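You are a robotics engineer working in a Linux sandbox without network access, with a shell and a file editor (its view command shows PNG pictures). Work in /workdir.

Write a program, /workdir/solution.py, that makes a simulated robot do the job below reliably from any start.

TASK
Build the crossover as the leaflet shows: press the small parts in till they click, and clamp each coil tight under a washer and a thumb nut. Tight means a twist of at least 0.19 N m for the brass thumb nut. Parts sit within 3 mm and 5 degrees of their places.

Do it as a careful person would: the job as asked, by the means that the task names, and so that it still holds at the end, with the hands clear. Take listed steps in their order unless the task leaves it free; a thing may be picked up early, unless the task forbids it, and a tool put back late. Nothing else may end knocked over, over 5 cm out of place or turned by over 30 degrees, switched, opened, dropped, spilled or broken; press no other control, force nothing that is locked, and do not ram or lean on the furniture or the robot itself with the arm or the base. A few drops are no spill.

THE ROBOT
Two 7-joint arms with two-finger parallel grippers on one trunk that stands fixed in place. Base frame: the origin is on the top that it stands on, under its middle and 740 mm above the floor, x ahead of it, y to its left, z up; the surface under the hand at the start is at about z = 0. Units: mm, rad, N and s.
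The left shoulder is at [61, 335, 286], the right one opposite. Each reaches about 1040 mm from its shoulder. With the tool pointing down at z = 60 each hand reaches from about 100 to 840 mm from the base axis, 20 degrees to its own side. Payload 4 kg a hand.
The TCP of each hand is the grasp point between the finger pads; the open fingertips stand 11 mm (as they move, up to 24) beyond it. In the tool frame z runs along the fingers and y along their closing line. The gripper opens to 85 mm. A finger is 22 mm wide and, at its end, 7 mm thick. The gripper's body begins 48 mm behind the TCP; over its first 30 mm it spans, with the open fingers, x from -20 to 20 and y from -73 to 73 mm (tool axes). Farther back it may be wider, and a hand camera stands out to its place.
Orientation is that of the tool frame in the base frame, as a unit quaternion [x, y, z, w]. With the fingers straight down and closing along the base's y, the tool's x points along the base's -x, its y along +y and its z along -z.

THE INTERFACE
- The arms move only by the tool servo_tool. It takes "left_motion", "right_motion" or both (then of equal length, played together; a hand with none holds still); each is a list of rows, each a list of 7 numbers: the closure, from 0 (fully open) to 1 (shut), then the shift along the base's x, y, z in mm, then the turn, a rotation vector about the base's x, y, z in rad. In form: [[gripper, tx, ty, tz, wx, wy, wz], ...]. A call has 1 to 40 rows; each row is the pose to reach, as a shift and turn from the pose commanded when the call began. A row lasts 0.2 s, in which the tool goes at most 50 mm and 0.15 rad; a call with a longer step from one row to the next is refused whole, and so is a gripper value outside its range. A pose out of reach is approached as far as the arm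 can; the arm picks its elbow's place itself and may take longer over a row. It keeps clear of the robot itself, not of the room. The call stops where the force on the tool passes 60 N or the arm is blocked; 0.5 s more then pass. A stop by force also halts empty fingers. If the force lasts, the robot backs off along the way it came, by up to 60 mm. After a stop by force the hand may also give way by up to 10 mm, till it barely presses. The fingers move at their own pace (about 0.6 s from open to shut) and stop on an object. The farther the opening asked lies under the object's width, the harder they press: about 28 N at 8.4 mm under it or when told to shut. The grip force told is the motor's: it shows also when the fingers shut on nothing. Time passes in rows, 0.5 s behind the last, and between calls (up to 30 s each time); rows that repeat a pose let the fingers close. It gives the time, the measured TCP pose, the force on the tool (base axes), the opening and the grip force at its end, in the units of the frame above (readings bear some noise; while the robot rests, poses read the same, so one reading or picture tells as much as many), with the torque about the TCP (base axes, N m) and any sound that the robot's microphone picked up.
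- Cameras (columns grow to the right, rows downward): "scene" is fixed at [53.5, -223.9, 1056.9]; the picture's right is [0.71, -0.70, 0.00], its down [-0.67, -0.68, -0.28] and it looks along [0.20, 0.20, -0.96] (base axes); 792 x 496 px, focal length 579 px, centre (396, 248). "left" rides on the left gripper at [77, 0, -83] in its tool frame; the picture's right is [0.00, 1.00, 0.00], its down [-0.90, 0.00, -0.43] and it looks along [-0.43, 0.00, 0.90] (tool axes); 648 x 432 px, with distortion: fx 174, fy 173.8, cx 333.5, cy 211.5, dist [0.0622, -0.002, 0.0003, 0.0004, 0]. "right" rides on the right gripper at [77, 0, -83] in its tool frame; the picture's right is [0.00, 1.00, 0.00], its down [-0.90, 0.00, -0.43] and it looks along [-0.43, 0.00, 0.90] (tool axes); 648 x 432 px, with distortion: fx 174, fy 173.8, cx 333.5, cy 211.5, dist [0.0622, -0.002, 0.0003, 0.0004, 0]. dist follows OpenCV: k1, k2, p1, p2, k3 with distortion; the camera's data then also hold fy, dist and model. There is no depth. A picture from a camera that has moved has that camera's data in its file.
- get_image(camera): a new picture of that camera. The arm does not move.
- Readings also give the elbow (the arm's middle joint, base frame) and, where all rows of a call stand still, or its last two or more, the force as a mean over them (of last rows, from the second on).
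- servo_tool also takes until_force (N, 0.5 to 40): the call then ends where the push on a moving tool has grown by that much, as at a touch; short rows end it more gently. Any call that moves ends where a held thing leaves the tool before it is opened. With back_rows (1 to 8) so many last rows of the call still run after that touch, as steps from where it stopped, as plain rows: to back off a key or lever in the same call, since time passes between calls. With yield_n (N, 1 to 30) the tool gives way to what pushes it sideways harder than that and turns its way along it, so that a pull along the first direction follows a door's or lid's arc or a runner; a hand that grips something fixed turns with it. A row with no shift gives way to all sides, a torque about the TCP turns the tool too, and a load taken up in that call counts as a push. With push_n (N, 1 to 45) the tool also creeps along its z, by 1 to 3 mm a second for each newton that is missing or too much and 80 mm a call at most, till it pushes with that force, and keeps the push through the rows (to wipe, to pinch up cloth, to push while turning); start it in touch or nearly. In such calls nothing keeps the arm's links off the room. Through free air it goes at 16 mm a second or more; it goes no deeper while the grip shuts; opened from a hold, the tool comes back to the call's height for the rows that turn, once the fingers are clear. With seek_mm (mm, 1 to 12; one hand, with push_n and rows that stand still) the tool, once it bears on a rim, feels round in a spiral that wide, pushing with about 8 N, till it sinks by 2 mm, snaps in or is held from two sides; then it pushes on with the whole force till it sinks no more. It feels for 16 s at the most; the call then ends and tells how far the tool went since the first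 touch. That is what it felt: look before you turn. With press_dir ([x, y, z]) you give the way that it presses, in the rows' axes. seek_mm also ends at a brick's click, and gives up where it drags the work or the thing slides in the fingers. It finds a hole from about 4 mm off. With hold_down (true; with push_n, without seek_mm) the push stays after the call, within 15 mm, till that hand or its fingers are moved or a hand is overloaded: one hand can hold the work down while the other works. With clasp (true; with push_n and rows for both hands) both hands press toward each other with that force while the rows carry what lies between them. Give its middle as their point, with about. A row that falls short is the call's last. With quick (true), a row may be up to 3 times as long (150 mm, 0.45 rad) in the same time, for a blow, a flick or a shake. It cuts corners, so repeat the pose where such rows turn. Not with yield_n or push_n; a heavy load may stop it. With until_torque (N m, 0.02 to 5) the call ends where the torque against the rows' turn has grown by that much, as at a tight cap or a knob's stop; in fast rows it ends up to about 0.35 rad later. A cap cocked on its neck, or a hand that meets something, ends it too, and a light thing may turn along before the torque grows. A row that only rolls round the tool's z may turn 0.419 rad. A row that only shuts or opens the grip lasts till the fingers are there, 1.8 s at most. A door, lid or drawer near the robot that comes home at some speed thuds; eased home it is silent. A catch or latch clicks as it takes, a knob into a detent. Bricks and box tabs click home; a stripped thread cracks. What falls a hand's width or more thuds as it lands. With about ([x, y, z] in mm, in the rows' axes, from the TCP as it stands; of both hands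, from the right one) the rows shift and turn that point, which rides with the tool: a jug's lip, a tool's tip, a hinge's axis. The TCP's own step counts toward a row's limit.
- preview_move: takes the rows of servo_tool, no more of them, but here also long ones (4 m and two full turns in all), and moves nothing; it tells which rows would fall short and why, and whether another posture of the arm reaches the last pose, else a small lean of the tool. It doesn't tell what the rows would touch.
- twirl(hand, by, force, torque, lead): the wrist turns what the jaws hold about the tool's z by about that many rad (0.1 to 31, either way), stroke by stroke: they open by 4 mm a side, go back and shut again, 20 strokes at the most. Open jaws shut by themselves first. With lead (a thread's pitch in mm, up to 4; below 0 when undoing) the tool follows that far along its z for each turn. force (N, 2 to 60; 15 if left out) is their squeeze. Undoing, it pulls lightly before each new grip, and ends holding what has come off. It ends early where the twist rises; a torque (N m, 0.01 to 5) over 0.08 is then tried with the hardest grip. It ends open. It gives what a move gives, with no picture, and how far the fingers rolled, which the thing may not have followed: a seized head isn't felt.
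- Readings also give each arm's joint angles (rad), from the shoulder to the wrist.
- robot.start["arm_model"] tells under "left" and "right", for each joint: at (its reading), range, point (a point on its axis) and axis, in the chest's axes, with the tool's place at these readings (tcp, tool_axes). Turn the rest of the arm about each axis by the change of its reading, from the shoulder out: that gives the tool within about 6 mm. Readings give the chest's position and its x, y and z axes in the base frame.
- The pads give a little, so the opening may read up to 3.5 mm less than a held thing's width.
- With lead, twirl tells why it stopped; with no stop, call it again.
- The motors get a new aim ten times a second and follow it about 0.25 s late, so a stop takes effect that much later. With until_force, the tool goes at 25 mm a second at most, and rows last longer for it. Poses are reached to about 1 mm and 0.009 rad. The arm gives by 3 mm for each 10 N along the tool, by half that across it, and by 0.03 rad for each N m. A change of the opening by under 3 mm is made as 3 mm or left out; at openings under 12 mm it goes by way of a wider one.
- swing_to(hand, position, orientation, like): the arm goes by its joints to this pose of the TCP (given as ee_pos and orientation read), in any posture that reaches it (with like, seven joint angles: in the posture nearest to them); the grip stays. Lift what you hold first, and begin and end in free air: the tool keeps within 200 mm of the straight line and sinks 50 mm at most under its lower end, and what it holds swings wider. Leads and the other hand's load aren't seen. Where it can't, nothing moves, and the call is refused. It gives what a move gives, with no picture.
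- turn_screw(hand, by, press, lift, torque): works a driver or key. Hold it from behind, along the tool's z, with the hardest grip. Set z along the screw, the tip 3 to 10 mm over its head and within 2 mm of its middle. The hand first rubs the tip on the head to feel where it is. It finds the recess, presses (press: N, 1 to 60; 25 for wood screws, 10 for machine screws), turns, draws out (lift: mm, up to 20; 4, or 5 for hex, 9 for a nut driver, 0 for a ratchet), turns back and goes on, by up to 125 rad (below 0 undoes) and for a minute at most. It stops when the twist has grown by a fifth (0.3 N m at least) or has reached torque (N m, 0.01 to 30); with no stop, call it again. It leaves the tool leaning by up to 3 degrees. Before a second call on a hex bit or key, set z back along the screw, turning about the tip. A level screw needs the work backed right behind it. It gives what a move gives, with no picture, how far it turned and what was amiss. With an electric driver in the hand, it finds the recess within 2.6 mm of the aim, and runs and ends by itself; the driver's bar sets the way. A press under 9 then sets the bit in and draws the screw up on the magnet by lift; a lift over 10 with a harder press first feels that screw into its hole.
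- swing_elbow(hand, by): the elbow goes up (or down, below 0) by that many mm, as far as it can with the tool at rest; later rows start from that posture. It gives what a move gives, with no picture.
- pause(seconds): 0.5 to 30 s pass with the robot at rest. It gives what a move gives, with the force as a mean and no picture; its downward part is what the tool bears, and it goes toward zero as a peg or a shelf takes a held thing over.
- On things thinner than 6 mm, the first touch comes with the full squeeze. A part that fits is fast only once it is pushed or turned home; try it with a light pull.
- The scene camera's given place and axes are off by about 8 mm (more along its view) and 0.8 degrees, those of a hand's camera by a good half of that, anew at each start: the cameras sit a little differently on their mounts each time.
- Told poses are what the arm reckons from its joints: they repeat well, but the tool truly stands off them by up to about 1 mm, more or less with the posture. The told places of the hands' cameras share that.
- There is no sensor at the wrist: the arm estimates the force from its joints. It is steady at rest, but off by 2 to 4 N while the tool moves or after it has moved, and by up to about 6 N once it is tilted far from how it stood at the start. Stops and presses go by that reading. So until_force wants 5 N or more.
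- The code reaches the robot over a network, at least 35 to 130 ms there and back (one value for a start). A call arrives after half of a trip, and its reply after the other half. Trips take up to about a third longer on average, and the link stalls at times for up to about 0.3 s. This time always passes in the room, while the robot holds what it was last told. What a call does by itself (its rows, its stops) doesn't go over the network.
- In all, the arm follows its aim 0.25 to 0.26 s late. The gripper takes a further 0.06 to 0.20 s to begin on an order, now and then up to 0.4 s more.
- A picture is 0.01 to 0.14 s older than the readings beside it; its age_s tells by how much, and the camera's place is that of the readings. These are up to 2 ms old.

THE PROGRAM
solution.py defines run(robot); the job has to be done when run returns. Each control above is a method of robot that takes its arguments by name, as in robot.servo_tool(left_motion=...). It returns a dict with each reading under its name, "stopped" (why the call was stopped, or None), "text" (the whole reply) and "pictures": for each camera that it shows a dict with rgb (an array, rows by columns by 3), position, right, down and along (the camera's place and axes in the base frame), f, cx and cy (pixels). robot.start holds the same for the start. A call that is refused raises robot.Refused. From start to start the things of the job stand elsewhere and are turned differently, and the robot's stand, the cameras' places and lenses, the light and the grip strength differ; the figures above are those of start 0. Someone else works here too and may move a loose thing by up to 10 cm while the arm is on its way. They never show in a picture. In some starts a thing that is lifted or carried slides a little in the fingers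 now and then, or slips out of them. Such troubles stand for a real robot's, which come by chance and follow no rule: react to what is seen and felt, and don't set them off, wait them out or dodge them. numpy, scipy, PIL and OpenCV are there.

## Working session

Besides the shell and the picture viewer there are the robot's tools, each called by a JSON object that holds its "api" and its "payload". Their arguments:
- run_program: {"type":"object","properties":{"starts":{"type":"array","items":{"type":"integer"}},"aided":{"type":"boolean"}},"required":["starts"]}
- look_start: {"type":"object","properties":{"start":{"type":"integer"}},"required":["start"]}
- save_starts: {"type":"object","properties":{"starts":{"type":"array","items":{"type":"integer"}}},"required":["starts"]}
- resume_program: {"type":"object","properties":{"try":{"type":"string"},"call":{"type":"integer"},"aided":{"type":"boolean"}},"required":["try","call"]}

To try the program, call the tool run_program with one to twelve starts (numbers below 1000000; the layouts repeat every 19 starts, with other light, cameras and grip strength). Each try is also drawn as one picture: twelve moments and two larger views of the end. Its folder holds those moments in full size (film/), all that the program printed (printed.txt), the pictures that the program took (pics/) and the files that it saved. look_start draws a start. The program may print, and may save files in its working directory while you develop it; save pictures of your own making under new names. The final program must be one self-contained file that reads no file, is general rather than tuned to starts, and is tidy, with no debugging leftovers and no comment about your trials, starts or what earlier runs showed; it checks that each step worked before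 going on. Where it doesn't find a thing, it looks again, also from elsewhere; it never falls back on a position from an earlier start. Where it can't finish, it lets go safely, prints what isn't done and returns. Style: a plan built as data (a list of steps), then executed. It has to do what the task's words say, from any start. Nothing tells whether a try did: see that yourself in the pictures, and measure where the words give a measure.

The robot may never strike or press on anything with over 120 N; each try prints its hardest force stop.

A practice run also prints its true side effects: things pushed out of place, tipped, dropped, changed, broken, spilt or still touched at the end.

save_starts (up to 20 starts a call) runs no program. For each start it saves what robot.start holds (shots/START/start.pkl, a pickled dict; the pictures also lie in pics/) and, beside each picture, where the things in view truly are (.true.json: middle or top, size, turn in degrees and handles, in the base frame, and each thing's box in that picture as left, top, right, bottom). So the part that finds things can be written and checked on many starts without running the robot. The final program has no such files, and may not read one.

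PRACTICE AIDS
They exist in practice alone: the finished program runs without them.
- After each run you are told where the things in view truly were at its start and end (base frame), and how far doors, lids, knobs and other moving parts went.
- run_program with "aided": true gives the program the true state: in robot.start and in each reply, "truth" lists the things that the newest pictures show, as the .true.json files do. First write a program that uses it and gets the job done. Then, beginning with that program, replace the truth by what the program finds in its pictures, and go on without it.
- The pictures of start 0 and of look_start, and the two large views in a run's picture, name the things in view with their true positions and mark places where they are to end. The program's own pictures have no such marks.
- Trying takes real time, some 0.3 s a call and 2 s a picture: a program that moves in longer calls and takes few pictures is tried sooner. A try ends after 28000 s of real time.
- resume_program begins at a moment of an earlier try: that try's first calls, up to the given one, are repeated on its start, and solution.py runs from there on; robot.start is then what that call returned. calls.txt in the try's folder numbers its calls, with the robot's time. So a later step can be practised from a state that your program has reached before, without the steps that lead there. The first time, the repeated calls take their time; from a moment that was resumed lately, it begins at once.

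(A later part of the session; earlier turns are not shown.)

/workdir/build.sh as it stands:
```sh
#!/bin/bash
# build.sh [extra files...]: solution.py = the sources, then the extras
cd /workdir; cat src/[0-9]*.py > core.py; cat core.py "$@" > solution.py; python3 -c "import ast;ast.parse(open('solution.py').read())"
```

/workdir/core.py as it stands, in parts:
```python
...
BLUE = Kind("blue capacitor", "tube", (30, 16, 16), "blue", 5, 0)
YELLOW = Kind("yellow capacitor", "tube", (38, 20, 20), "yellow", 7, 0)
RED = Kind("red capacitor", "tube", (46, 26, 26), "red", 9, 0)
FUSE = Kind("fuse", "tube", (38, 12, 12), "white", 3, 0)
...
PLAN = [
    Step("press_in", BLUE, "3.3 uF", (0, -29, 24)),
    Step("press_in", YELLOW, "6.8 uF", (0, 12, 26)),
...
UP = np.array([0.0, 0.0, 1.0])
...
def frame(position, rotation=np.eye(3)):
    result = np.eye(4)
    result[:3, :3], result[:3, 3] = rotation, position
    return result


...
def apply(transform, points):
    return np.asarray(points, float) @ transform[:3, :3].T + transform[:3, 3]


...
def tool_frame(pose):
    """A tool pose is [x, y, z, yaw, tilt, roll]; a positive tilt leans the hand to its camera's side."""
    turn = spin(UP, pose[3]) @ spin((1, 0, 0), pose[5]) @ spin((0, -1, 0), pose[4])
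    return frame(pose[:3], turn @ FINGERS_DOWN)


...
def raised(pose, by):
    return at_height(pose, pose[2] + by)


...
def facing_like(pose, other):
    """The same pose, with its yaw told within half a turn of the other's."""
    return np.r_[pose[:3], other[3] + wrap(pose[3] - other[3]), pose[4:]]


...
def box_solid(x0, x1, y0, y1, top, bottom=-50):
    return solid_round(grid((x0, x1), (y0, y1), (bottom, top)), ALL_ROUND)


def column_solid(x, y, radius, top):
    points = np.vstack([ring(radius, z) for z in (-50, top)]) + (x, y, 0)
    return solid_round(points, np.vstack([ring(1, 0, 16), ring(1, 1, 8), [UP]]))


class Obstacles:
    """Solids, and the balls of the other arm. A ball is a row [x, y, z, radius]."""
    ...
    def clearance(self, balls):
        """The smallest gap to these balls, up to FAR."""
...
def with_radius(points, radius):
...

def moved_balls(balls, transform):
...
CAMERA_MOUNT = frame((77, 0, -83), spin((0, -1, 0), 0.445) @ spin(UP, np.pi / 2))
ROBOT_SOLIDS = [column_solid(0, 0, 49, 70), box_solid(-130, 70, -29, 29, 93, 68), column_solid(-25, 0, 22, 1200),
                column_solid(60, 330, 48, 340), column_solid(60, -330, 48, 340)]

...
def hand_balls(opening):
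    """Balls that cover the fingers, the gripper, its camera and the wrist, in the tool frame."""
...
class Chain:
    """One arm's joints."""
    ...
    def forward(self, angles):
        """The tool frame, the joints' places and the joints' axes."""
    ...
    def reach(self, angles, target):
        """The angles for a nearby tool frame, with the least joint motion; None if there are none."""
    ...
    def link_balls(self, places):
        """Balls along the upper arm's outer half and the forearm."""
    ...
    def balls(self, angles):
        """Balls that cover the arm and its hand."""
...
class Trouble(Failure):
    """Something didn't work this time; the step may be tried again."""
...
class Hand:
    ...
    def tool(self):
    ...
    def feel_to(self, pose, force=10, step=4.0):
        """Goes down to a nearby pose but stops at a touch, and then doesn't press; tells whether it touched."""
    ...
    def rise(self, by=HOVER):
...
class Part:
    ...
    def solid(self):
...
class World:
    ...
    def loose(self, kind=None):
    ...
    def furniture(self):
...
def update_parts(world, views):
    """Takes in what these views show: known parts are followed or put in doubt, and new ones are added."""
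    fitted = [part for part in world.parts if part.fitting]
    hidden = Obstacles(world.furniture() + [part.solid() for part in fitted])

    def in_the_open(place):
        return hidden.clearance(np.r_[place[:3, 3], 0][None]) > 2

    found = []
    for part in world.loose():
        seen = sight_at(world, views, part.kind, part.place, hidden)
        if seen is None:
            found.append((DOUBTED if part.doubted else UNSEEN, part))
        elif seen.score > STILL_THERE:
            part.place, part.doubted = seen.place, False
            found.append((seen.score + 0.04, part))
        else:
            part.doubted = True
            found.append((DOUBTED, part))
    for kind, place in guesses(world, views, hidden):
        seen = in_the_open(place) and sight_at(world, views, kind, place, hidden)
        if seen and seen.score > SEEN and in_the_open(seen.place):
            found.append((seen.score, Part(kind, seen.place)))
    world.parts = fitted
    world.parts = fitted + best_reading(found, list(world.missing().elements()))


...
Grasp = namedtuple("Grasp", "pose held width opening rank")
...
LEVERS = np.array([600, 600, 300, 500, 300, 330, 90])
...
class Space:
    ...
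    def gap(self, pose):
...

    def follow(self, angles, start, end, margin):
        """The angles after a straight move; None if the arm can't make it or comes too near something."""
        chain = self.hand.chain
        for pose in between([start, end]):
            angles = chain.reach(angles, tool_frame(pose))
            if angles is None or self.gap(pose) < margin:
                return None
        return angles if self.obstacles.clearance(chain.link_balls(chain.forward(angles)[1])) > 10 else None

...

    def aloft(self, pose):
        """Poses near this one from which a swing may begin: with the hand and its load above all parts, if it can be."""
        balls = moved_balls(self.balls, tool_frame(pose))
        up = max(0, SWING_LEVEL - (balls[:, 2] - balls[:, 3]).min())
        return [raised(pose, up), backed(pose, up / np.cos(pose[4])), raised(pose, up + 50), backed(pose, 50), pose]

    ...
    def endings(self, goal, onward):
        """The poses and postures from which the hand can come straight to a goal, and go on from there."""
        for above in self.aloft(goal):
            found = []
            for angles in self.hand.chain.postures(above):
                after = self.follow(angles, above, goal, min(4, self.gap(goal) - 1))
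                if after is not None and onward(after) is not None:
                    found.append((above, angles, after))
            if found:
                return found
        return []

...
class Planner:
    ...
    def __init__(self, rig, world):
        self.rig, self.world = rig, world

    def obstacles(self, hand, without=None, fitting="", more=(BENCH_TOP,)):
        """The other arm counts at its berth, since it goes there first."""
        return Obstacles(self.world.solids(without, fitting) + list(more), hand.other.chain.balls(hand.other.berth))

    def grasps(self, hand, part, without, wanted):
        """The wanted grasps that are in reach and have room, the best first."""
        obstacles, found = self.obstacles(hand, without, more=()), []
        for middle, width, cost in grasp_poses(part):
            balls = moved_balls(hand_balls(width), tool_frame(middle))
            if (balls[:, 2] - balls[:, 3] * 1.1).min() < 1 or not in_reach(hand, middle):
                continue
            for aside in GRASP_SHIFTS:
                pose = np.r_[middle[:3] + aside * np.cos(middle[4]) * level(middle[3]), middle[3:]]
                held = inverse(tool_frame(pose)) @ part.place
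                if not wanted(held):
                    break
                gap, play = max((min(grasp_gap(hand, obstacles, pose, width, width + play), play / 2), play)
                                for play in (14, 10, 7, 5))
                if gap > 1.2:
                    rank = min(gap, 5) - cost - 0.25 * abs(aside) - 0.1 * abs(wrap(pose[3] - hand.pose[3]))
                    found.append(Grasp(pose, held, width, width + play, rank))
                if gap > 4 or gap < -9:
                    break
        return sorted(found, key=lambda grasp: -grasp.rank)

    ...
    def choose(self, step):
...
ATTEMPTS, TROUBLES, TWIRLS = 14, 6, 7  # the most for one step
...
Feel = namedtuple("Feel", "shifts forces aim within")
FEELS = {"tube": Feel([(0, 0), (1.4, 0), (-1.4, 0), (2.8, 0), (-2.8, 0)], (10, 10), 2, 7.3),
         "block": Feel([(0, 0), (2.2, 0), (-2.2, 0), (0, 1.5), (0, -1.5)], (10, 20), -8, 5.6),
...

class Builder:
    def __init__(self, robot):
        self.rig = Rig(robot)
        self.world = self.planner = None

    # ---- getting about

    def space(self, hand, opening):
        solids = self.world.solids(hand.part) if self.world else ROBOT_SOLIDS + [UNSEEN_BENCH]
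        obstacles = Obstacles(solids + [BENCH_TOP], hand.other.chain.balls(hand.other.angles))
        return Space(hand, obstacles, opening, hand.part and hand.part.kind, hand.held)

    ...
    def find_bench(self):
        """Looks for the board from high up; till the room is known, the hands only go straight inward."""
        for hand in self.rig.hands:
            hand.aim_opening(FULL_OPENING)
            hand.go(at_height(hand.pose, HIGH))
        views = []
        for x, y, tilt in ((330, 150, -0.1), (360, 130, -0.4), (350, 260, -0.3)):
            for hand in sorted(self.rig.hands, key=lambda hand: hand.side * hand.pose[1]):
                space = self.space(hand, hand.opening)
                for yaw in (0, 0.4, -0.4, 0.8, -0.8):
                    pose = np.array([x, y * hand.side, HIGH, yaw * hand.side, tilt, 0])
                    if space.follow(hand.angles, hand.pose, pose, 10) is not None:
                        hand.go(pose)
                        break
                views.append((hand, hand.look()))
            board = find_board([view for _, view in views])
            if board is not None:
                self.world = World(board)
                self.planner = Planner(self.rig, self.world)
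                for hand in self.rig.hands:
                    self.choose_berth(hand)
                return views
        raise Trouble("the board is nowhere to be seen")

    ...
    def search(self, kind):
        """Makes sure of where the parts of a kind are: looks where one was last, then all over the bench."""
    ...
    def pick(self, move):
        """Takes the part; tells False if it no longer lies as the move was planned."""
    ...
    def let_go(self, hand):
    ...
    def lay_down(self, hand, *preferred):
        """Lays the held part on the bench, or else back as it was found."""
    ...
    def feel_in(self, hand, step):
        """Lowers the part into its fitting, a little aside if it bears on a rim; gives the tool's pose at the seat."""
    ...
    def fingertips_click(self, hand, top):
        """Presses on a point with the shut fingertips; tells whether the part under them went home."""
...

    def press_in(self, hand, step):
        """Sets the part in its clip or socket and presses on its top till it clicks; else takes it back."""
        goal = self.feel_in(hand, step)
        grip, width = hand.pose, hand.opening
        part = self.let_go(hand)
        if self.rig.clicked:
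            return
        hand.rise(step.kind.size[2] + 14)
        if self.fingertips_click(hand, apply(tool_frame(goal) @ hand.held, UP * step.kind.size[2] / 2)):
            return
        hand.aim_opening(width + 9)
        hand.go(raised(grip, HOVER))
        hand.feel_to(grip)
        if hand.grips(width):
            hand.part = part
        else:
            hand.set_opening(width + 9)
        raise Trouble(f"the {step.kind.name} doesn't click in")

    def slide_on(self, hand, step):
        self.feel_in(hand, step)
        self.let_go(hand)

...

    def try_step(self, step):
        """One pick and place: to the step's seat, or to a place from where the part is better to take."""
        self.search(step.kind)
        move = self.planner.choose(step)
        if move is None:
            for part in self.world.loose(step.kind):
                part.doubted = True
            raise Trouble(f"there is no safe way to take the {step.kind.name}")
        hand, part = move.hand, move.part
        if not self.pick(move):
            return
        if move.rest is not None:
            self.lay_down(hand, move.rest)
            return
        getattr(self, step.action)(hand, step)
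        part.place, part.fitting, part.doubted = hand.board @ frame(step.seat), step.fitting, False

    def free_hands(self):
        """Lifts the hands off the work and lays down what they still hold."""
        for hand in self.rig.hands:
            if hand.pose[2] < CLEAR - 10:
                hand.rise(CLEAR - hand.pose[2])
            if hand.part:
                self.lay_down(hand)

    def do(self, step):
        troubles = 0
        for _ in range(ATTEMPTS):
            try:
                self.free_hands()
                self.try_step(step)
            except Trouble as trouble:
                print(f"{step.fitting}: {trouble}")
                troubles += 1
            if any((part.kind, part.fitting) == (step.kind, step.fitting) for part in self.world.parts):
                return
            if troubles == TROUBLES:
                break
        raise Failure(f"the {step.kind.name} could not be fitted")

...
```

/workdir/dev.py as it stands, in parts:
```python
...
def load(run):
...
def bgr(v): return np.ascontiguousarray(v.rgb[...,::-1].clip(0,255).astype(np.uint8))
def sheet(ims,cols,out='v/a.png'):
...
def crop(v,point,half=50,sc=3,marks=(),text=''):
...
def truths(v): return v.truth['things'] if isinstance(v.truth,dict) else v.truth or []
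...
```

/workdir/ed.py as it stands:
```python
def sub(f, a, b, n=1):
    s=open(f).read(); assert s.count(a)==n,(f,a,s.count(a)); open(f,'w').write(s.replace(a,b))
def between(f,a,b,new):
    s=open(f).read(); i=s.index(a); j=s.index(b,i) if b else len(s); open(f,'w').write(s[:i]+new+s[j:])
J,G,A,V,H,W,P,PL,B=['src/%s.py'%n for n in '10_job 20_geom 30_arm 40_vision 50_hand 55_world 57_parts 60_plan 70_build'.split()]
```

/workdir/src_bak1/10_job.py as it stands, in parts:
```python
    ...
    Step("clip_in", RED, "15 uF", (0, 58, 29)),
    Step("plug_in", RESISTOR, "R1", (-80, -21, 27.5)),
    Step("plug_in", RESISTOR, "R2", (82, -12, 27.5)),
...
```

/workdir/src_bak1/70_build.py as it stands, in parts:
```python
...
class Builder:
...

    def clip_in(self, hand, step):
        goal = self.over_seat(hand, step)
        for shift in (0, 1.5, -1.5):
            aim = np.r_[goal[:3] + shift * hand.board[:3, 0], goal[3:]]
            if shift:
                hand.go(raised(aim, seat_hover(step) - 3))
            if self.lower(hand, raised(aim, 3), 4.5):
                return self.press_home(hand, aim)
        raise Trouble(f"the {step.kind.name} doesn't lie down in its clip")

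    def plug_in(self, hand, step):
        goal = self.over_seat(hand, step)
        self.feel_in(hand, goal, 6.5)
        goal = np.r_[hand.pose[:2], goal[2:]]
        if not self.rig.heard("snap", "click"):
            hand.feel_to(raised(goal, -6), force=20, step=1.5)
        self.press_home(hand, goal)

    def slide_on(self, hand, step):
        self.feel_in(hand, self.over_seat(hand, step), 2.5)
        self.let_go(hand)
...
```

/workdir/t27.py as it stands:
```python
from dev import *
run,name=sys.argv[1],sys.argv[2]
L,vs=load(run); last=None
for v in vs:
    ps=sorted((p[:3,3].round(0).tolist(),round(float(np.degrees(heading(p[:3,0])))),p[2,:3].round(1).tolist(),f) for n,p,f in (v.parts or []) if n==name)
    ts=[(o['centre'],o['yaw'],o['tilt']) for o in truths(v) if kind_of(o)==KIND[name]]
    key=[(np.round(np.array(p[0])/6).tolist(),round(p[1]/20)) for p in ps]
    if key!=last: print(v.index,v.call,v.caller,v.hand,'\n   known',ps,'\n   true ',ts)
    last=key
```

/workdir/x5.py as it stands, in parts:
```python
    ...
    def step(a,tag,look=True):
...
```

```bash
cd /workdir && sed -n 245,372p runs/025_start41/trace.txt | grep -E "pick (left|right)|TROUBLE|UPDATE|^--|REFUSED" | cut -c1-200; grep -c "REFUSED" runs/025_*/trace.txt; grep -h "would meet\|out of reach" runs/02[345]_*/trace.txt | sed 's/.*-> //' | cut -c1-60,100-260 | head -30; cat > t36.py <<'EOF'
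from t34 import *
L,vs=load('025_start41')
for v in vs:
    if 255<v.call<330 and v.caller=='pick':
        ch=Chain(L['start'],v.hand); T,pl,_=ch.forward(v.angles); print(v.call,v.hand,v.angles,'elbow',pl[3],'wrist',pl[5],[round(Obstacles([s]).clearance(ch.link_balls(pl)),1) for s in ROBOT_SOLIDS],[round(Obstacles([s]).clearance(moved_balls(hand_balls(41),T)),1) for s in ROBOT_SOLIDS], round(Obstacles([box_solid(0,0,0,0,-40)],Chain(L['start'],'right' if v.hand=='left' else 'left').balls(v.other)).clearance(np.vstack([ch.link_balls(pl),moved_balls(hand_balls(41),T)]))))
print(ch.forward(v.angles)[1])
EOF
python3 t36.py
```

```text
-- 6 terminal plug t=515 view 39 call 258
   pick left at [ 127. -251.    8.] yaw/tilt [-3.48  0.3 ] w 27 rank 4.6 rest [ 169. -210.]
    UPDATE 1 1.1s 187MB ['terminal plug'] 
TROUBLE the left hand fell short
    UPDATE 1 1.4s 187MB [] 
   pick left at [ 125. -250.    8.] yaw/tilt [-3.49  0.3 ] w 27 rank 4.6 rest [ 169. -210.]
TROUBLE swing_to was refused: it found no way there; nothing moved
278 swing_to REFUSED swing_to was refused: it found no way there; nothing moved
    UPDATE 1 1.3s 187MB [] 
TROUBLE the left hand fell short
    UPDATE 1 1.6s 187MB [] 
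   pick left at [ 125. -250.    8.] yaw/tilt [-3.48  0.3 ] w 27 rank 4.6 rest [ 169. -210.]
TROUBLE swing_to was refused: it found no way there; nothing moved
301 swing_to REFUSED swing_to was refused: it found no way there; nothing moved
    UPDATE 1 1.3s 187MB [] 
TROUBLE the left hand fell short
    UPDATE 1 1.7s 187MB [] 
   pick left at [ 125. -250.    8.] yaw/tilt [-3.48  0.3 ] w 27 rank 4.6 rest [ 169. -210.]
TROUBLE swing_to was refused: it found no way there; nothing moved
324 swing_to REFUSED swing_to was refused: it found no way there; nothing moved
    UPDATE 1 1.2s 187MB [] 
   pick left at [ 169. -210.    8.] yaw/tilt [ 0.   -0.92] w 27 rank 4.1 rest None
    UPDATE 1 0.9s 187MB [] 
runs/025_start31/trace.txt:0
runs/025_start32/trace.txt:0
runs/025_start33/trace.txt:0
runs/025_start34/trace.txt:0
runs/025_start35/trace.txt:0
runs/025_start36/trace.txt:1
runs/025_start37/trace.txt:0
runs/025_start38/trace.txt:0
runs/025_start39/trace.txt:1
runs/025_start40/trace.txt:0
runs/025_start41/trace.txt:3
runs/025_start42/trace.txt:0
[ 176.3  -290.7   101.9    -1.      0.29   -0.01] j7 2.2 w 1eft hand out of reach, approached as far as the arm can': "row 3 (row 3: the arm would meet the robot's body; short by 5.0 mm and 0.052 rad)"}
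[ 176.6  -291.9   101.5    -1.01    0.3    -0.01] j7 2.2 w 1ft hand out of reach, approached as far as the arm can': "row 1 (row 1: the arm would meet the robot's body; short by 5.0 mm and 0.052 rad)"}
[ 176.6  -291.7   101.6    -1.01    0.3    -0.01] j7 2.2 w 1ft hand out of reach, approached as far as the arm can': "row 1 (row 1: the arm would meet the robot's body; short by 4.0 mm and 0.035 rad)"}
[ 128.2 -251.5   59.5    2.8    0.3    0. ] j7 -0.9 w 40.9 F out of reach, approached as far as the arm can': "row 1 (row 1: the arm would meet the robot's body; short by 4.0 mm and 0.0 rad)"}
[ 128.5 -251.6   59.8    2.8    0.3    0. ] j7 -0.9 w 40.9 F out of reach, approached as far as the arm can': "row 1 (row 1: the arm would meet the robot's body; short by 4.0 mm and 0.0 rad)"}
[ 128.5 -251.6   59.7    2.8    0.3    0. ] j7 -0.9 w 40.9 F out of reach, approached as far as the arm can': "row 1 (row 1: the arm would meet the robot's body; short by 5.0 mm and 0.0 rad)"}
[ 129.2  -251.     62.9     2.79    0.3    -0.  ] j7 -1.0 w t hand out of reach, approached as far as the arm can': "row 1 (row 1: the arm would meet the robot's body; short by 7.0 mm and 0.0 rad)"}
[ 129.2  -251.     63.1     2.79    0.3    -0.  ] j7 -1.0 w t hand out of reach, approached as far as the arm can': "row 1 (row 1: the arm would meet the robot's body; short by 8.0 mm and 0.017 rad)"}
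[ 129.2  -251.     63.      2.79    0.3    -0.  ] j7 -1.0 w t hand out of reach, approached as far as the arm can': "row 1 (row 1: the arm would meet the robot's body; short by 8.0 mm and 0.017 rad)"}
[ 128.5  -250.6    61.8     2.81    0.3     0.  ] j7 -1.0 w ft hand out of reach, approached as far as the arm can': "row 1 (row 1: the arm would meet the robot's body; short by 6.0 mm and 0.017 rad)"}
[ 128.6  -250.7    62.1     2.81    0.3     0.01] j7 -1.0 w ft hand out of reach, approached as far as the arm can': "row 1 (row 1: the arm would meet the robot's body; short by 6.0 mm and 0.017 rad)"}
[ 128.6  -250.7    62.      2.81    0.3     0.01] j7 -1.0 w ft hand out of reach, approached as far as the arm can': "row 1 (row 1: the arm would meet the robot's body; short by 7.0 mm and 0.017 rad)"}
263 left [ 1.32  1.01  0.02  1.06 -0.28  1.25 -0.86] elbow [152.47 -13.64 510.46] wrist [ 217.96 -281.5   359.36] [60.0, 60.0, 60.0, 60.0, np.float64(54.5)] [60.0, 60.0, 60.0, 60.0, np.float64(11.3)] 60
287 left [ 1.22  1.03 -0.25  1.06 -0.04  1.23 -1.  ] elbow [190.3   -4.74 505.09] wrist [ 214.83 -282.23  359.25] [60.0, 60.0, 60.0, 60.0, np.float64(51.3)] [60.0, 60.0, 60.0, 60.0, np.float64(9.5)] 60
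310 left [ 1.21  1.02 -0.25  1.06 -0.05  1.23 -0.99] elbow [191.4   -3.6  506.16] wrist [ 216.57 -280.47  359.25] [60.0, 60.0, 60.0, 60.0, np.float64(53.6)] [60.0, 60.0, 60.0, 60.0, np.float64(9.6)] 60
[[ 60.   329.9  157.4 ]
 [ 63.69 333.83 285.7 ]
 [157.75 253.69 456.07]
 [243.1  164.32 626.51]
 [335.91  62.59 469.96]
 [385.18  12.97 390.35]
 [385.46  12.9  222.95]]
```

```bash
cd /workdir && grep -nE "pick (left|right)|TROUBLE|UPDATE.*\['|^--|CARRIED" runs/025_start38/trace.txt | cut -c1-170 | head -70; grep -n -B26 "find its way" runs/025_start38/trace.txt | grep -E "feel_in|GOAL|CARRIED" | sed 's/(.*until_force/ uf/' | cut -c1-190
```

```text
36:-- 0 blue capacitor t=118 view 24 call 58
37:   pick right at [ 542. -307.    8.] yaw/tilt [-2.53  0.  ] w 16 rank 4.8 rest None
52:    CARRIED blue capacitor [0. 0. 0.] true[ 1.2 -0.3 -0.7] tilt 2
69:TROUBLE the blue capacitor doesn't find its way in
76:   pick right at [259. -20.   8.] yaw/tilt [-3.14  0.  ] w 16 rank 5.0 rest None
81:    UPDATE 1 3.3s 191MB ['fuse new[326. -94.  18.]', 'washer'] 
89:    CARRIED blue capacitor [0. 0. 0.] true[ 0.8 -1.2 -0.9] tilt 8
101:-- 1 yellow capacitor t=216 view 28 call 117
103:   pick left at [ 264. -359.   10.] yaw/tilt [-1.05  0.3 ] w 38 rank 4.6 rest [ 219. -340.]
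118:TROUBLE the yellow capacitor slipped out of the fingers
124:    UPDATE 2 3.3s 191MB ['yellow capacitor', 'fuse new[ 227. -199.    6.]'] 
125:   pick left at [ 217. -338.   10.] yaw/tilt [-3.36  0.  ] w 20 rank 4.9 rest None
139:TROUBLE the yellow capacitor slipped out of the fingers
145:    UPDATE 2 4.6s 191MB ['yellow capacitor new[ 337. -153.   22.]'] 
146:   pick right at [ 337. -153.   22.] yaw/tilt [-4.5  0. ] w 20 rank 4.9 rest None
158:    CARRIED yellow capacitor [0. 0. 0.] true[-2.7  0.8  5.9] tilt 28
182:-- 2 red capacitor t=380 view 36 call 193
184:   pick right at [ 481. -259.   25.] yaw/tilt [-3.9  0. ] w 26 rank 4.9 rest None
188:    UPDATE 1 2.3s 191MB ['terminal plug new[ 420. -153.   14.]'] 
195:TROUBLE the red capacitor slipped out of the fingers
199:    UPDATE 2 5.8s 191MB ['red capacitor new[505.   6.  13.]', 'thumb nut'] 
200:   pick right at [505.   6.  13.] yaw/tilt [-2.14  0.  ] w 26 rank 3.9 rest None
212:    CARRIED red capacitor [0. 0. 0.] true[ 0.7 -0.6  0.3] tilt 164
225:-- 3 resistor t=449 view 41 call 232
227:   pick right at [ 406. -373.    6.] yaw/tilt [-4.23 -0.92] w 48 rank 3.8 rest None
244:    CARRIED resistor [0. 0. 0.] true[-1.2 -0.6 -0.6] tilt 0
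251:-- 4 resistor t=493 view 43 call 255
253:   pick left at [ 131. -106.    6.] yaw/tilt [-1.78  0.  ] w 48 rank 5.0 rest [ 139. -100.]
274:   pick left at [ 139. -100.    6.] yaw/tilt [-0.52 -0.92] w 48 rank 4.1 rest None
287:    CARRIED resistor [0. 0. 0.] true[-0.4  0.   1.2] tilt 1
294:-- 5 fuse t=580 view 46 call 294
296:   pick left at [ 225. -197.    6.] yaw/tilt [-2.39  0.  ] w 12 rank 4.9 rest None
308:    CARRIED fuse [0. 0. 0.] true[-0.1 -0.5 -0.1] tilt 2
320:-- 6 terminal plug t=620 view 48 call 317
322:   pick right at [ 236. -135.    8.] yaw/tilt [-3.23  0.  ] w 27 rank 4.9 rest [ 219. -100.]
329:    UPDATE 1 2.5s 191MB ['large coil'] 
341:   pick right at [ 219. -100.    8.] yaw/tilt [-0.52 -0.92] w 27 rank 4.1 rest None
354:    CARRIED terminal plug [1.6 0.  2. ] true[ 0.1  0.6 -1. ] tilt 2
376:-- 7 terminal plug t=709 view 51 call 369
378:TROUBLE there is no safe way to take the terminal plug
382:    UPDATE 2 5.4s 191MB ['terminal plug new[ 419. -154.    8.]'] 
383:   pick right at [ 419. -154.    8.] yaw/tilt [-1.45  0.  ] w 26 rank 1.0 rest [259. -20.]
399:   pick left at [259. -20.   8.] yaw/tilt [-1.57 -0.92] w 27 rank 4.0 rest None
414:    CARRIED terminal plug [0. 0. 0.] true[-0.6 -0.3  1.8] tilt 0
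421:-- 8 large coil t=831 view 56 call 410
423:   pick left at [206.  44.  13.] yaw/tilt [-3.14  0.  ] w 54 rank 5.0 rest None
435:    CARRIED large coil [0. 0. 0.] true[ 0.9 -0.3 -0.3] tilt 0
440:-- 9 small coil t=857 view 58 call 426
442:   pick left at [530. 334.  10.] yaw/tilt [-3.54  0.  ] w 42 rank 5.0 rest None
447:    UPDATE 1 1.2s 191MB ['thumb nut'] 
456:    CARRIED small coil [0. 0. 0.] true[ 0.4 -0.7 -0.2] tilt 0
461:-- 10 washer t=883 view 60 call 444
463:   pick left at [429. 191.   4.] yaw/tilt [-3.93  0.  ] w 28 rank 5.0 rest None
475:    CARRIED washer [0. 0. 0.] true[-0.6 -0.4 -0.5] tilt 0
480:-- 11 washer t=906 view 62 call 460
482:   pick right at [197. 177.   4.] yaw/tilt [-3.93  0.  ] w 28 rank 5.0 rest None
489:    UPDATE 1 1.2s 191MB ['thumb nut'] 
497:    CARRIED washer [0. 0. 0.] true[-0.8 -0.9  0.4] tilt 0
502:-- 12 thumb nut t=941 view 64 call 479
504:   pick left at [485. 183.   8.] yaw/tilt [-1.96  0.  ] w 26 rank 5.0 rest None
519:    CARRIED thumb nut [0. 0. 0.] true[ 1.5 -0.7  0.1] tilt 1
542:-- 13 thumb nut t=1164 view 66 call 516
544:   pick right at [312. 298.   8.] yaw/tilt [-3.93  0.  ] w 26 rank 5.0 rest None
561:    CARRIED thumb nut [0. 0. 0.] true[-0.3 -0.4  0.4] tilt 1
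52-    CARRIED blue capacitor [0. 0. 0.] true[ 1.2 -0.3 -0.7] tilt 2
53-74 151.9 [1.3] r go<over_seat<feel_in (1, array([ 1.,  0.,  0., -3.,  0.,  0.,  0.]))  -> [361.7   18.9   60.2   -1.58  -0.    -0.  ] j7 0.7 w 16.1 F [0.1, 0.7, 1.6] Tz 0.12   
54-    GOAL blue capacitor [361.32, 19.68, 45.6, -1.58, -0.0, 0.0]
55-75 153.8 [2.8] r feel_to<feel_in<press_in  uf': 10} -> [361.4   19.8   54.3   -1.58  -0.    -0.  ] j7 0.7 w 16.1 F [-0.2, -0.2, 1.1] Tz 0.17 stopped in row 6 (right hand): the force on th
56-76 155.1 [1.8] r feel_to<feel_in<press_in  uf': 10} -> [361.8   20.1   54.5   -1.58  -0.     0.  ] j7 0.7 w 16.1 F [-0.6, -0.6, 0.5] Tz 0.08 stopped in row 3 (right hand): the force on th
57-77 155.9 [1.5] r go<feel_in<press_in<try_step (1, array([ 1.  , -0.5 , -1.82,  2.5 , -0.  ,  0.  , -0.  ]))  -> [360.6   17.4   57.4   -1.58   0.    -0.  ] j7 0.7 w 16.1 F [-0.4, -0.1, 0.
58-78 157.3 [1.9] r feel_to<feel_in<press_in  uf': 10} -> [360.5   17.6   54.4   -1.58   0.    -0.  ] j7 0.7 w 16.1 F [-0.7, -0.1, 1.7] Tz 0.08 stopped in row 4 (right hand): the force on th
59-79 158.6 [2.0] r feel_to<feel_in<press_in  uf': 10} -> [360.6   17.7   54.4   -1.58   0.    -0.  ] j7 0.7 w 16.1 F [-0.6, -0.1, 1.6] Tz 0.07 stopped in row 3 (right hand): the force on th
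60-80 159.4 [1.1] r go<feel_in<press_in<try_step (1, array([ 1.  ,  0.73,  3.38,  2.5 ,  0.  , -0.  ,  0.  ]))  -> [362.    21.3   56.8   -1.58  -0.01   0.  ] j7 0.7 w 16.1 F [-1.3, -0.8, 0.
61-81 160.8 [2.1] r feel_to<feel_in<press_in  uf': 10} -> [361.9   21.6   54.6   -1.58  -0.01   0.  ] j7 0.7 w 16.1 F [-1.0, -1.2, 2.2] Tz 0.06 stopped in row 4 (right hand): the force on th
62-82 162.1 [1.9] r feel_to<feel_in<press_in  uf': 10} -> [361.9   21.7   54.6   -1.58  -0.01   0.  ] j7 0.7 w 16.1 F [-0.7, -1.0, 1.6] Tz 0.06 stopped in row 3 (right hand): the force on th
63-83 162.8 [1.1] r go<feel_in<press_in<try_step (1, array([ 1.  , -0.61, -4.82,  2.5 , -0.01,  0.  ,  0.  ]))  -> [360.7   16.4   57.    -1.58   0.     0.  ] j7 0.7 w 16.1 F [-0.5, -0.3, 0.
64-84 164.3 [2.0] r feel_to<feel_in<press_in  uf': 10} -> [360.9   16.9   54.6   -1.58   0.     0.  ] j7 0.7 w 16.1 F [-0.7, -1.5, 2.1] Tz -0.03 stopped in row 4 (right hand): the force on t
65-85 165.6 [2.5] r feel_to<feel_in<press_in  uf': 10} -> [360.9   17.    54.6   -1.58   0.     0.  ] j7 0.7 w 16.1 F [-0.5, -1.8, 2.2] Tz -0.02 stopped in row 3 (right hand): the force on t
66-86 166.3 [1.2] r go<feel_in<press_in<try_step (1, array([1.  , 0.44, 5.48, 2.5 , 0.  , 0.  , 0.  ]))  -> [361.1   21.8   56.1   -1.58   0.     0.  ] j7 0.7 w 16.1 F [-0.7, -2.6, 1.1] Tz -
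67-87 167.8 [2.1] r feel_to<feel_in<press_in  uf': 10} -> [361.2   22.    54.6   -1.58  -0.     0.  ] j7 0.7 w 16.1 F [-0.8, -2.3, 2.1] Tz 0.0 stopped in row 4 (right hand): the force on the
68-88 169.1 [1.9] r feel_to<feel_in<press_in  uf': 10} -> [361.2   22.1   54.6   -1.58  -0.     0.  ] j7 0.7 w 16.1 F [-0.4, -1.8, 2.1] Tz -0.02 stopped in row 3 (right hand): the force on t
```

```bash
cd /workdir && python3 t33.py 025 capacitor fuse | cut -c1-200 | sort -k3,3 -s; python3 t27.py 025_start38 "blue capacitor" | head -12
```

```text
31 72 blue capacitor - true[-0.9 -0.2 -0.6] tilt 0 10:4.8 10:4.8 P24*
32 72 blue capacitor - true[ 0.5 0.8 -0.2] tilt 0 10:4.9 10:4.9 P24*
33 73 blue capacitor - true[-0.3 0.1 -0.3] tilt 1 10:6.0 10:5.8 P24*
34 109 blue capacitor - true[ 0. 0. -0.2] tilt 8 10:4.4 P24*
35 72 blue capacitor - true[-0.7 0.6 0.3] tilt 1 10:5.3 10:5.3 P24*
36 72 blue capacitor - true[ 1.1 -0.1 -0.2] tilt 1 10:4.9 10:4.8 P24*
37 72 blue capacitor - true[ 0.3 -0.2 -0.3] tilt 0 10:5.2 10:5.1 P24*
38 72 blue capacitor - true[ 1.2 -0.3 -0.7] tilt 2 10:8.7 10:8.9 10:8.8(2.1,-0.8) 10:8.8(2.0,-0.7) 10:9.0(-1.9,0.6) 10:9.0(-2.0,0.6) 10:9.0(2.8,-0.4) 10:9.0(2.7,-0.4) 10:9.0(-2.3,-0.1) 10:9.0(-2.4,-0.
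38 106 blue capacitor - true[ 0.8 -1.2 -0.9] tilt 8 10:5.2 10:5.1 P24*
39 72 blue capacitor - true[-0.1 -0.1 -0.6] tilt 1 10:5.0 10:5.0 P24*
40 72 blue capacitor - true[-0.8 -1. -0.5] tilt 1 10:4.6 10:4.6 P24*
41 72 blue capacitor - true[ 0.6 -1.2 -0. ] tilt 2 10:5.6(-1.0,-0.2) 10:5.6(-1.0,-0.2) P24*
42 72 blue capacitor - true[1.2 0.5 0.1] tilt 1 10:5.2 10:5.1 P24*
31 212 fuse - true[ 0.3 0.4 -0.8] tilt 5 10:4.2 P24*
32 254 fuse - true[-1. -0.2 -0.2] tilt 0 10:4.9 10:4.7 P24*
34 238 fuse - true[-0.1 0.1 0. ] tilt 3 10:4.0 P24*
35 242 fuse - true[-0. -0.5 -0.1] tilt 0 10:4.2 P24*
36 225 fuse - true[ 0.8 0.2 -1.3] tilt 165 10:3.4 P24*
37 202 fuse - true[-0.5 0.2 0.1] tilt 2 10:4.5 10:4.4 P24*
38 306 fuse - true[-0.1 -0.5 -0.1] tilt 2 10:4.5 10:4.4 P24*
39 261 fuse - true[-0.2 -0. 0.2] tilt 3 10:4.6 10:4.6 P24*
40 363 fuse - true[-0.6 -0.9 -0. ] tilt 0 10:4.8 10:4.8 P24*
41 249 fuse - true[-0.2 -0.1 -0.1] tilt 5 10:4.2 P24*
42 223 fuse - true[0.6 0. 0.8] tilt 2 10:4.1 P24*
31 118 red capacitor - true[-1.1 0.4 0.2] tilt 0 10:5.9 10:5.8 P24*
32 134 red capacitor - true[-0.9 -0.1 -0. ] tilt 8 10:6.9 10:6.8 P24*
33 117 red capacitor - true[-0.6 -0.2 -0.7] tilt 1 10:6.4(-1.0,0.2) 10:5.9(-1.1,0.2) P24*
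34 171 red capacitor [0.4 0. 2.8] true[-1.2 0.3 0.4] tilt 9 10:6.5 10:6.2 P24*
35 119 red capacitor - true[-0.3 -0.4 0.2] tilt 1 10:6.2 10:6.2 P24*
36 118 red capacitor - true[ 0.8 0.7 -0.3] tilt 8 10:5.8 10:5.7 P24*
37 115 red capacitor - true[ 0.2 -0.2 -0.5] tilt 0 10:7.1 10:7.0 P24*
38 220 red capacitor - true[ 0.7 -0.6 0.3] tilt 164 10:7.7(-1.0,0.5) 10:6.1 P24*
39 154 red capacitor - true[-0.4 -0.1 -0.2] tilt 52 10:7.1 10:7.0 P24*
40 130 red capacitor - true[-1.5 -0.7 -0.4] tilt 154 10:4.8 10:4.8 P24*
41 133 red capacitor - true[-0.3 -0.1 0.4] tilt 135 10:5.6 10:5.5 P24*
42 121 red capacitor - true[-0.7 -0.8 -0.1] tilt 131 10:5.1(0.9,-0.2) 10:4.9(1.0,-0.1) P24*
31 96 yellow capacitor - true[-0.7 -0.3 0.2] tilt 1 10:3.2 P24*
32 95 yellow capacitor - true[-0.5 -0.1 -0. ] tilt 1 10:3.0 P24*
33 96 yellow capacitor - true[-0.5 -0.6 -0.3] tilt 1 10:4.0 P24*
34 134 yellow capacitor - true[-0.9 0.2 -0.2] tilt 1 10:4.1 P24*
35 95 yellow capacitor - true[ 0.1 0.1 -0.4] tilt 1 10:4.0 P24*
36 98 yellow capacitor - true[ 0.7 0.5 -0.7] tilt 1 10:2.6 P24*
37 95 yellow capacitor - true[-0.6 0.6 -0. ] tilt 1 10:3.5 P24*
38 170 yellow capacitor - true[-2.7 0.8 5.9] tilt 28 10:11.8 10:11.9 10:12.1 10:12.1 10:12.4(-1.2,-0.2) 10:12.3(-1.2,-0.2) 10:7.8(-1.2,-0.9) 10:5.7(-1.0,-0.8) P24*
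39 95 yellow capacitor - true[ 0.5 0.1 -0.4] tilt 1 10:3.3 P24*
40 95 yellow capacitor - true[-1. -0.6 -0.2] tilt 1 10:3.5 P24*
41 98 yellow capacitor - true[1.1 0.2 0. ] tilt 1 10:2.9 P24*
42 98 yellow capacitor - true[ 0.3 -0.3 -0.4] tilt 1 10:3.0 P24*
1 4 find_bench left 
   known [] 
   true  [([543.0, -306.0, 8.0], -144.0, 0)]
25 65 pick right 
   known [([542.0, -307.0, 8.0], 35, [0.0, 0.0, 1.0], None)] 
   true  [([543.0, -306.0, 8.0], -144.0, 0)]
27 99 pick right 
   known [([259.0, -20.0, 8.0], 0, [0.0, 0.0, 1.0], None)] 
   true  [([260.0, -18.0, 8.0], -180.0, 9)]
29 125 pick left 
   known [([361.0, 20.0, 24.0], -90, [0.0, 0.0, 1.0], '3.3 uF')] 
   true  [([361.0, 21.0, 24.0], -90.0, 5)]
```

```bash
cd /workdir && cat > t37.py <<'EOF'
from dev import *
L,vs=load('025_start38')
ims=[]
for v in vs:
    if v.call in (73,107):
        ims.append(crop(v,(v.tool@v.held)[:3,3]-(0,0,12),50,5,text=str(v.call))); print([(o['name'],o['centre'],o['tilt'],o['yaw']) for o in truths(v)])
for v in vs:
    if v.call in (99,): ims.append(cv2.resize(bgr(v)[::-1,::-1],None,fx=1.55,fy=1.55))
sheet([np.hstack(ims[:2]),ims[2]],1)
EOF
python3 t37.py
```

```text
[('large copper coil', [207.0, 44.0, 13.0], 0, 41.0), ('nylon clamp washer', [429.0, 192.0, 4.0], 0, -27.0), ('small copper coil', [531.0, 335.0, 10.0], 0, 8.0), ('nylon clamp washer', [197.0, 178.0, 4.0], 0, -165.0), ('brass thumb nut', [485.0, 184.0, 8.0], 0, 79.0), ('brass thumb nut', [311.0, 302.0, 8.0], 0, 37.0), ('red capacitor', [482.0, -258.0, 25.0], 0, -42.0), ('yellow capacitor', [265.0, -360.0, 10.0], 0, -149.0), ('blue capacitor', [361.0, 21.0, 43.0], 2, -90.0), ('cartridge fuse', [226.0, -199.0, 6.0], 0, -132.0), ('ceramic resistor', [410.0, -376.0, 7.0], 90, -151.0), ('ceramic resistor', [131.0, -104.0, 7.0], 90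, -11.0), ('terminal plug', [241.0, -134.0, 8.0], 90, -97.0), ('terminal plug', [416.0, -154.0, 8.0], 90, 99.0), ('crossover board', [390.0, 20.0, 27.0], 0, -90.0), ('leaflet', [640.0, 27.0, 133.0], 0, -89.0)]
[('large copper coil', [207.0, 44.0, 13.0], 0, 41.0), ('nylon clamp washer', [429.0, 192.0, 4.0], 0, -27.0), ('small copper coil', [531.0, 335.0, 10.0], 0, 8.0), ('nylon clamp washer', [197.0, 178.0, 4.0], 0, -165.0), ('brass thumb nut', [485.0, 184.0, 8.0], 0, 79.0), ('brass thumb nut', [311.0, 302.0, 8.0], 0, 37.0), ('red capacitor', [482.0, -258.0, 25.0], 0, -42.0), ('yellow capacitor', [265.0, -360.0, 10.0], 0, -149.0), ('blue capacitor', [360.0, 21.0, 42.0], 8, -90.0), ('cartridge fuse', [226.0, -199.0, 6.0], 0, -132.0), ('ceramic resistor', [410.0, -376.0, 7.0], 90, -151.0), ('ceramic resistor', [131.0, -104.0, 7.0], 90, -11.0), ('terminal plug', [241.0, -134.0, 8.0], 90, -97.0), ('terminal plug', [416.0, -154.0, 8.0], 90, 99.0), ('crossover board', [390.0, 20.0, 27.0], 0, -90.0), ('leaflet', [640.0, 27.0, 133.0], 0, -89.0)]
```

View /workdir/v/a.png

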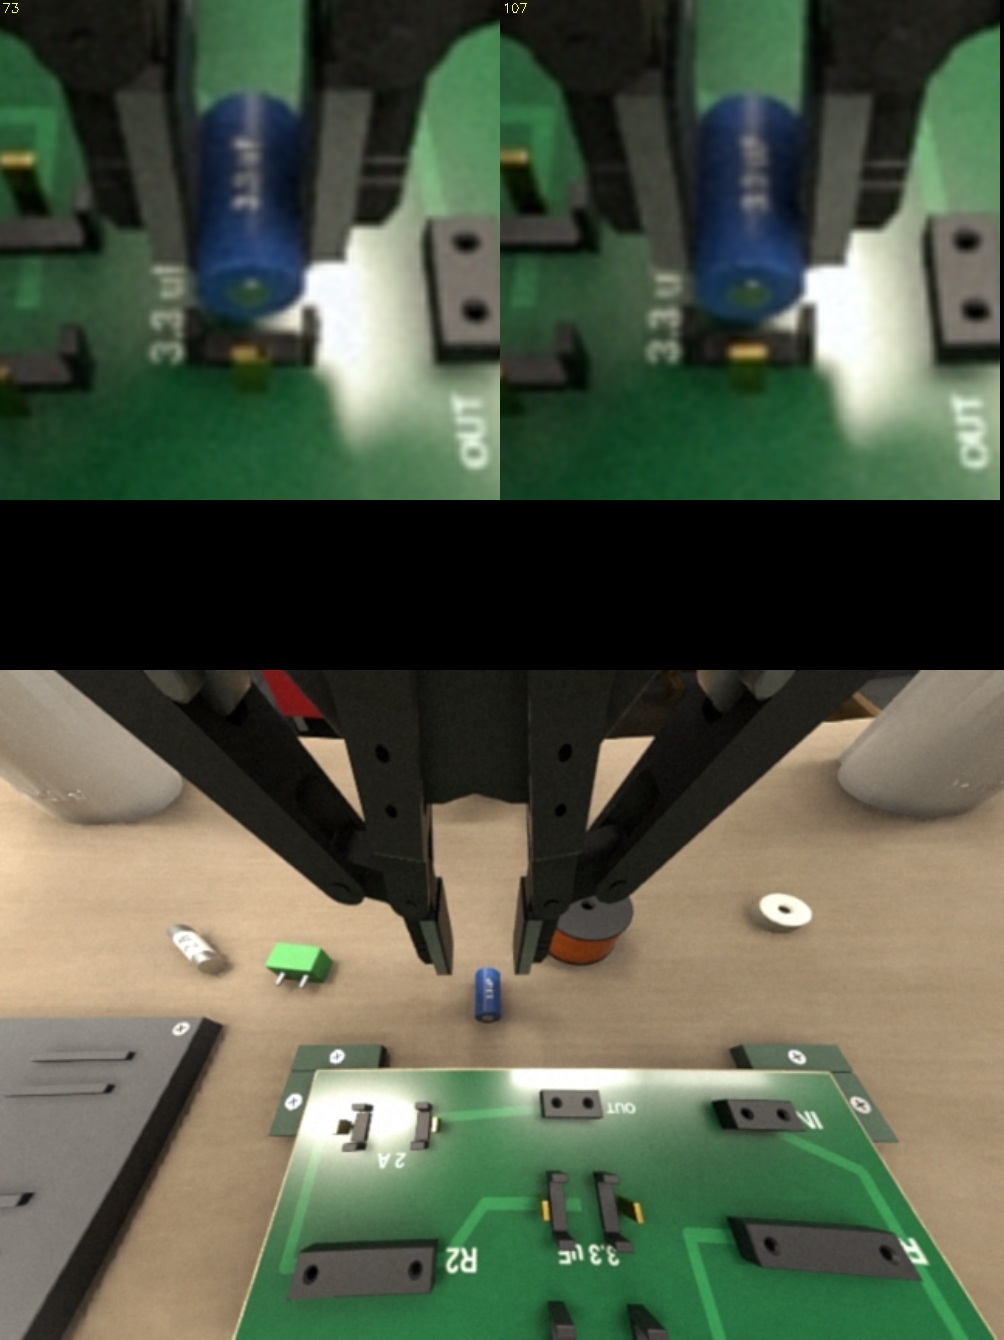

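```bash
cd /workdir && cat > e1.py <<'EOF'
from ed import *
sub(A,'''ROBOT_SOLIDS = [column_solid(0, 0, 49, 70), box_solid(-130, 70, -29, 29, 93, 68), column_solid(-25, 0, 22, 1200),
                column_solid(60, 330, 48, 340), column_solid(60, -330, 48, 340)]''',
'''# The robot's foot, beam, mast and shoulders, with the room that it keeps round them.
ROBOT_SOLIDS = [column_solid(0, 0, 57, 78), box_solid(-130, 78, -37, 37, 101, 60), column_solid(-25, 0, 22, 1200),
                column_solid(60, 330, 61, 350), column_solid(60, -330, 61, 350)]''')
between(PL,'    def follow(self','    def aloft','''    def arm_gap(self, angles):
        return self.obstacles.clearance(self.hand.chain.link_balls(self.hand.chain.forward(angles)[1]))

    def posture_gap(self, angles):
        tool, places, _ = self.hand.chain.forward(angles)
        return self.obstacles.clearance(np.vstack([moved_balls(self.balls, tool), self.hand.chain.link_balls(places)]))

    def follow(self, angles, start, end, margin):
        """The angles after a straight move; None if the arm can't make it or the hand comes too near something."""
        for pose in between([start, end]):
            angles = self.hand.chain.reach(angles, tool_frame(pose))
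            if angles is None or self.gap(pose) < margin:
                return None
        return angles

    def can_swing(self, start, end):
        """Whether the straight line between two postures keeps clear and doesn't dip; it may leave a tight spot."""
        margin = min(16, self.posture_gap(start) - 1.5, self.posture_gap(end) - 1.5)
        line = np.linspace(start, end, 3 + int(np.abs(end - start) @ LEVERS / 30))
        heights = [self.hand.chain.forward(angles)[0][2, 3] for angles in (start, end, *line[2::5])]
        return (min(heights) > min(heights[:2]) - 25
                and all(self.posture_gap(angles) > max(margin, 2) for angles in (end, *line[4::8], *line[4:]))
                and all(self.posture_gap(angles) > margin for angles in line[:4]))

''')
sub(PL,'''                after = self.follow(angles, above, goal, min(4, self.gap(goal) - 1))
                if after is not None and onward(after) is not None:
                    found.append((above, angles, after))''','''                arrival = self.follow(angles, above, goal, min(4, self.gap(goal) - 1))
                last = None if arrival is None else onward(arrival)
                if last is not None and min(self.arm_gap(arrival), self.arm_gap(last)) > 12:
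                    found.append((above, angles, arrival))''')
sub(B,'''                    if space.follow(hand.angles, hand.pose, pose, 10) is not None:
''','''                    angles = space.follow(hand.angles, hand.pose, pose, 10)
                    if angles is not None and space.arm_gap(angles) > 10:
''')
# grasps that failed are not tried first again
sub(PL,'''        self.rig, self.world = rig, world

''','''        self.rig, self.world = rig, world
        self.failed = []  # the moves that went wrong in this step

    def failures_like(self, hand, pose):
        near = (20, 20, 20, 0.2, 0.1, 1)
        return sum(move.hand is hand and all(np.abs(facing_like(move.grasp.pose, pose) - pose) < near)
                   for move in self.failed)

''')
sub(PL,'''                    found.append(Grasp(pose, held, width, width + play, rank))''',
'''                    found.append(Grasp(pose, held, width, width + play, rank - 1.5 * self.failures_like(hand, pose)))''')
# fittings can't hold a sighting
sub(P,'''    def in_the_open(place):
        return hidden.clearance(np.r_[place[:3, 3], 0][None]) > 2
''','''    fittings = Obstacles(list(world.fittings.values()))

    def in_the_open(place):
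        middle = with_radius(place[None, :3, 3], 0)
        return hidden.clearance(middle) > 2 and fittings.clearance(middle) > -3
''')
sub(P,'''    hidden = Obstacles(world.furniture() + [part.solid() for part in fitted])

    fittings''','''    hidden = Obstacles(world.furniture() + [part.solid() for part in fitted])
    fittings''')
between(B,'FEELS = {','\n\n\nclass Builder','''FEELS = {"tube": Feel([(0, 0), (1.4, 0), (-1.4, 0), (0, 1.3), (0, -1.3), (2.8, 0), (-2.8, 0)], (10, 10), 2, 7.3),
         "block": Feel([(0, 0), (0, -1.5), (0, 1.5), (1.8, 0), (-1.8, 0)], (10, 20), -8, 4.5),
         "disc": Feel([(0, 0), (2, 0), (-2, 0), (0, 2), (0, -2)], (10, 10), -1, 7.3)}''')
sub(B,'''    def press_in(self, hand, step):
        """Sets the part in its clip or socket and presses on its top till it clicks; else takes it back."""
        goal = self.feel_in(hand, step)
        grip, width = hand.pose, hand.opening
        part = self.let_go(hand)
        if self.rig.clicked:
            return
        hand.rise(step.kind.size[2] + 14)
        if self.fingertips_click(hand, apply(tool_frame(goal) @ hand.held, UP * step.kind.size[2] / 2)):
            return
''','''    def clip_in(self, hand, step):
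        """Lays the part in its clip and presses on its top till it clicks; else takes it back."""
        goal = self.feel_in(hand, step)
        grip, width = hand.pose, hand.opening
        part = self.let_go(hand)
        if self.rig.clicked:
            return
        hand.rise(step.kind.size[2] + 14)
        if self.fingertips_click(hand, apply(tool_frame(goal) @ hand.held, UP * step.kind.size[2] / 2)):
            return
''')
sub(B,'''    def slide_on(self''','''    def plug_in(self, hand, step):
        """Pushes the part's pins into their socket, and lets go only once it has clicked."""
        goal = self.feel_in(hand, step)
        if not self.rig.clicked:
            hand.feel_to(raised(goal, -15), 33, step=2.0)
        if not self.rig.clicked:
            raise Trouble(f"the {step.kind.name} doesn't click in")
        self.let_go(hand)

    def slide_on(self''')
s=open(J).read()
import re
s=re.sub(r'"press_in", (BLUE|YELLOW|RED|FUSE)',r'"clip_in", \1',s).replace('"press_in"','"plug_in"'); open(J,'w').write(s)
between(B,'    def try_step','    def free_hands','''    def choose_move(self, step):
        self.search(step.kind)
        move = self.planner.choose(step)
        if move is None:
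            for part in self.world.loose(step.kind):
                part.doubted = True
            raise Trouble(f"there is no safe way to take the {step.kind.name}")
        return move

    def make_move(self, step, move):
        """One pick and place: to the step's seat, or to a place from where the part is better to take."""
        hand, part = move.hand, move.part
        if not self.pick(move):
            return
        if move.rest is not None:
            self.lay_down(hand, move.rest)
            return
        getattr(self, step.action)(hand, step)
        part.place, part.fitting, part.doubted = hand.board @ frame(step.seat), step.fitting, False

''')
sub(B,'''        troubles = 0
        for _ in range(ATTEMPTS):
            try:
                self.free_hands()
                self.try_step(step)
            except Trouble as trouble:
                print(f"{step.fitting}: {trouble}")
                troubles += 1
''','''        troubles, self.planner.failed = 0, []
        for _ in range(ATTEMPTS):
            move = None
            try:
                self.free_hands()
                move = self.choose_move(step)
                self.make_move(step, move)
            except Trouble as trouble:
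                print(f"{step.fitting}: {trouble}")
                troubles += 1
                self.planner.failed += [move] if move else []
''')
EOF
python3 e1.py && ./build.sh && python3 lint.py
```

```text
long 971 123
long 1002 124
long 1039 123
long 1042 121
long 1198 121
long 1229 121
long 1416 125
long 1483 128
```

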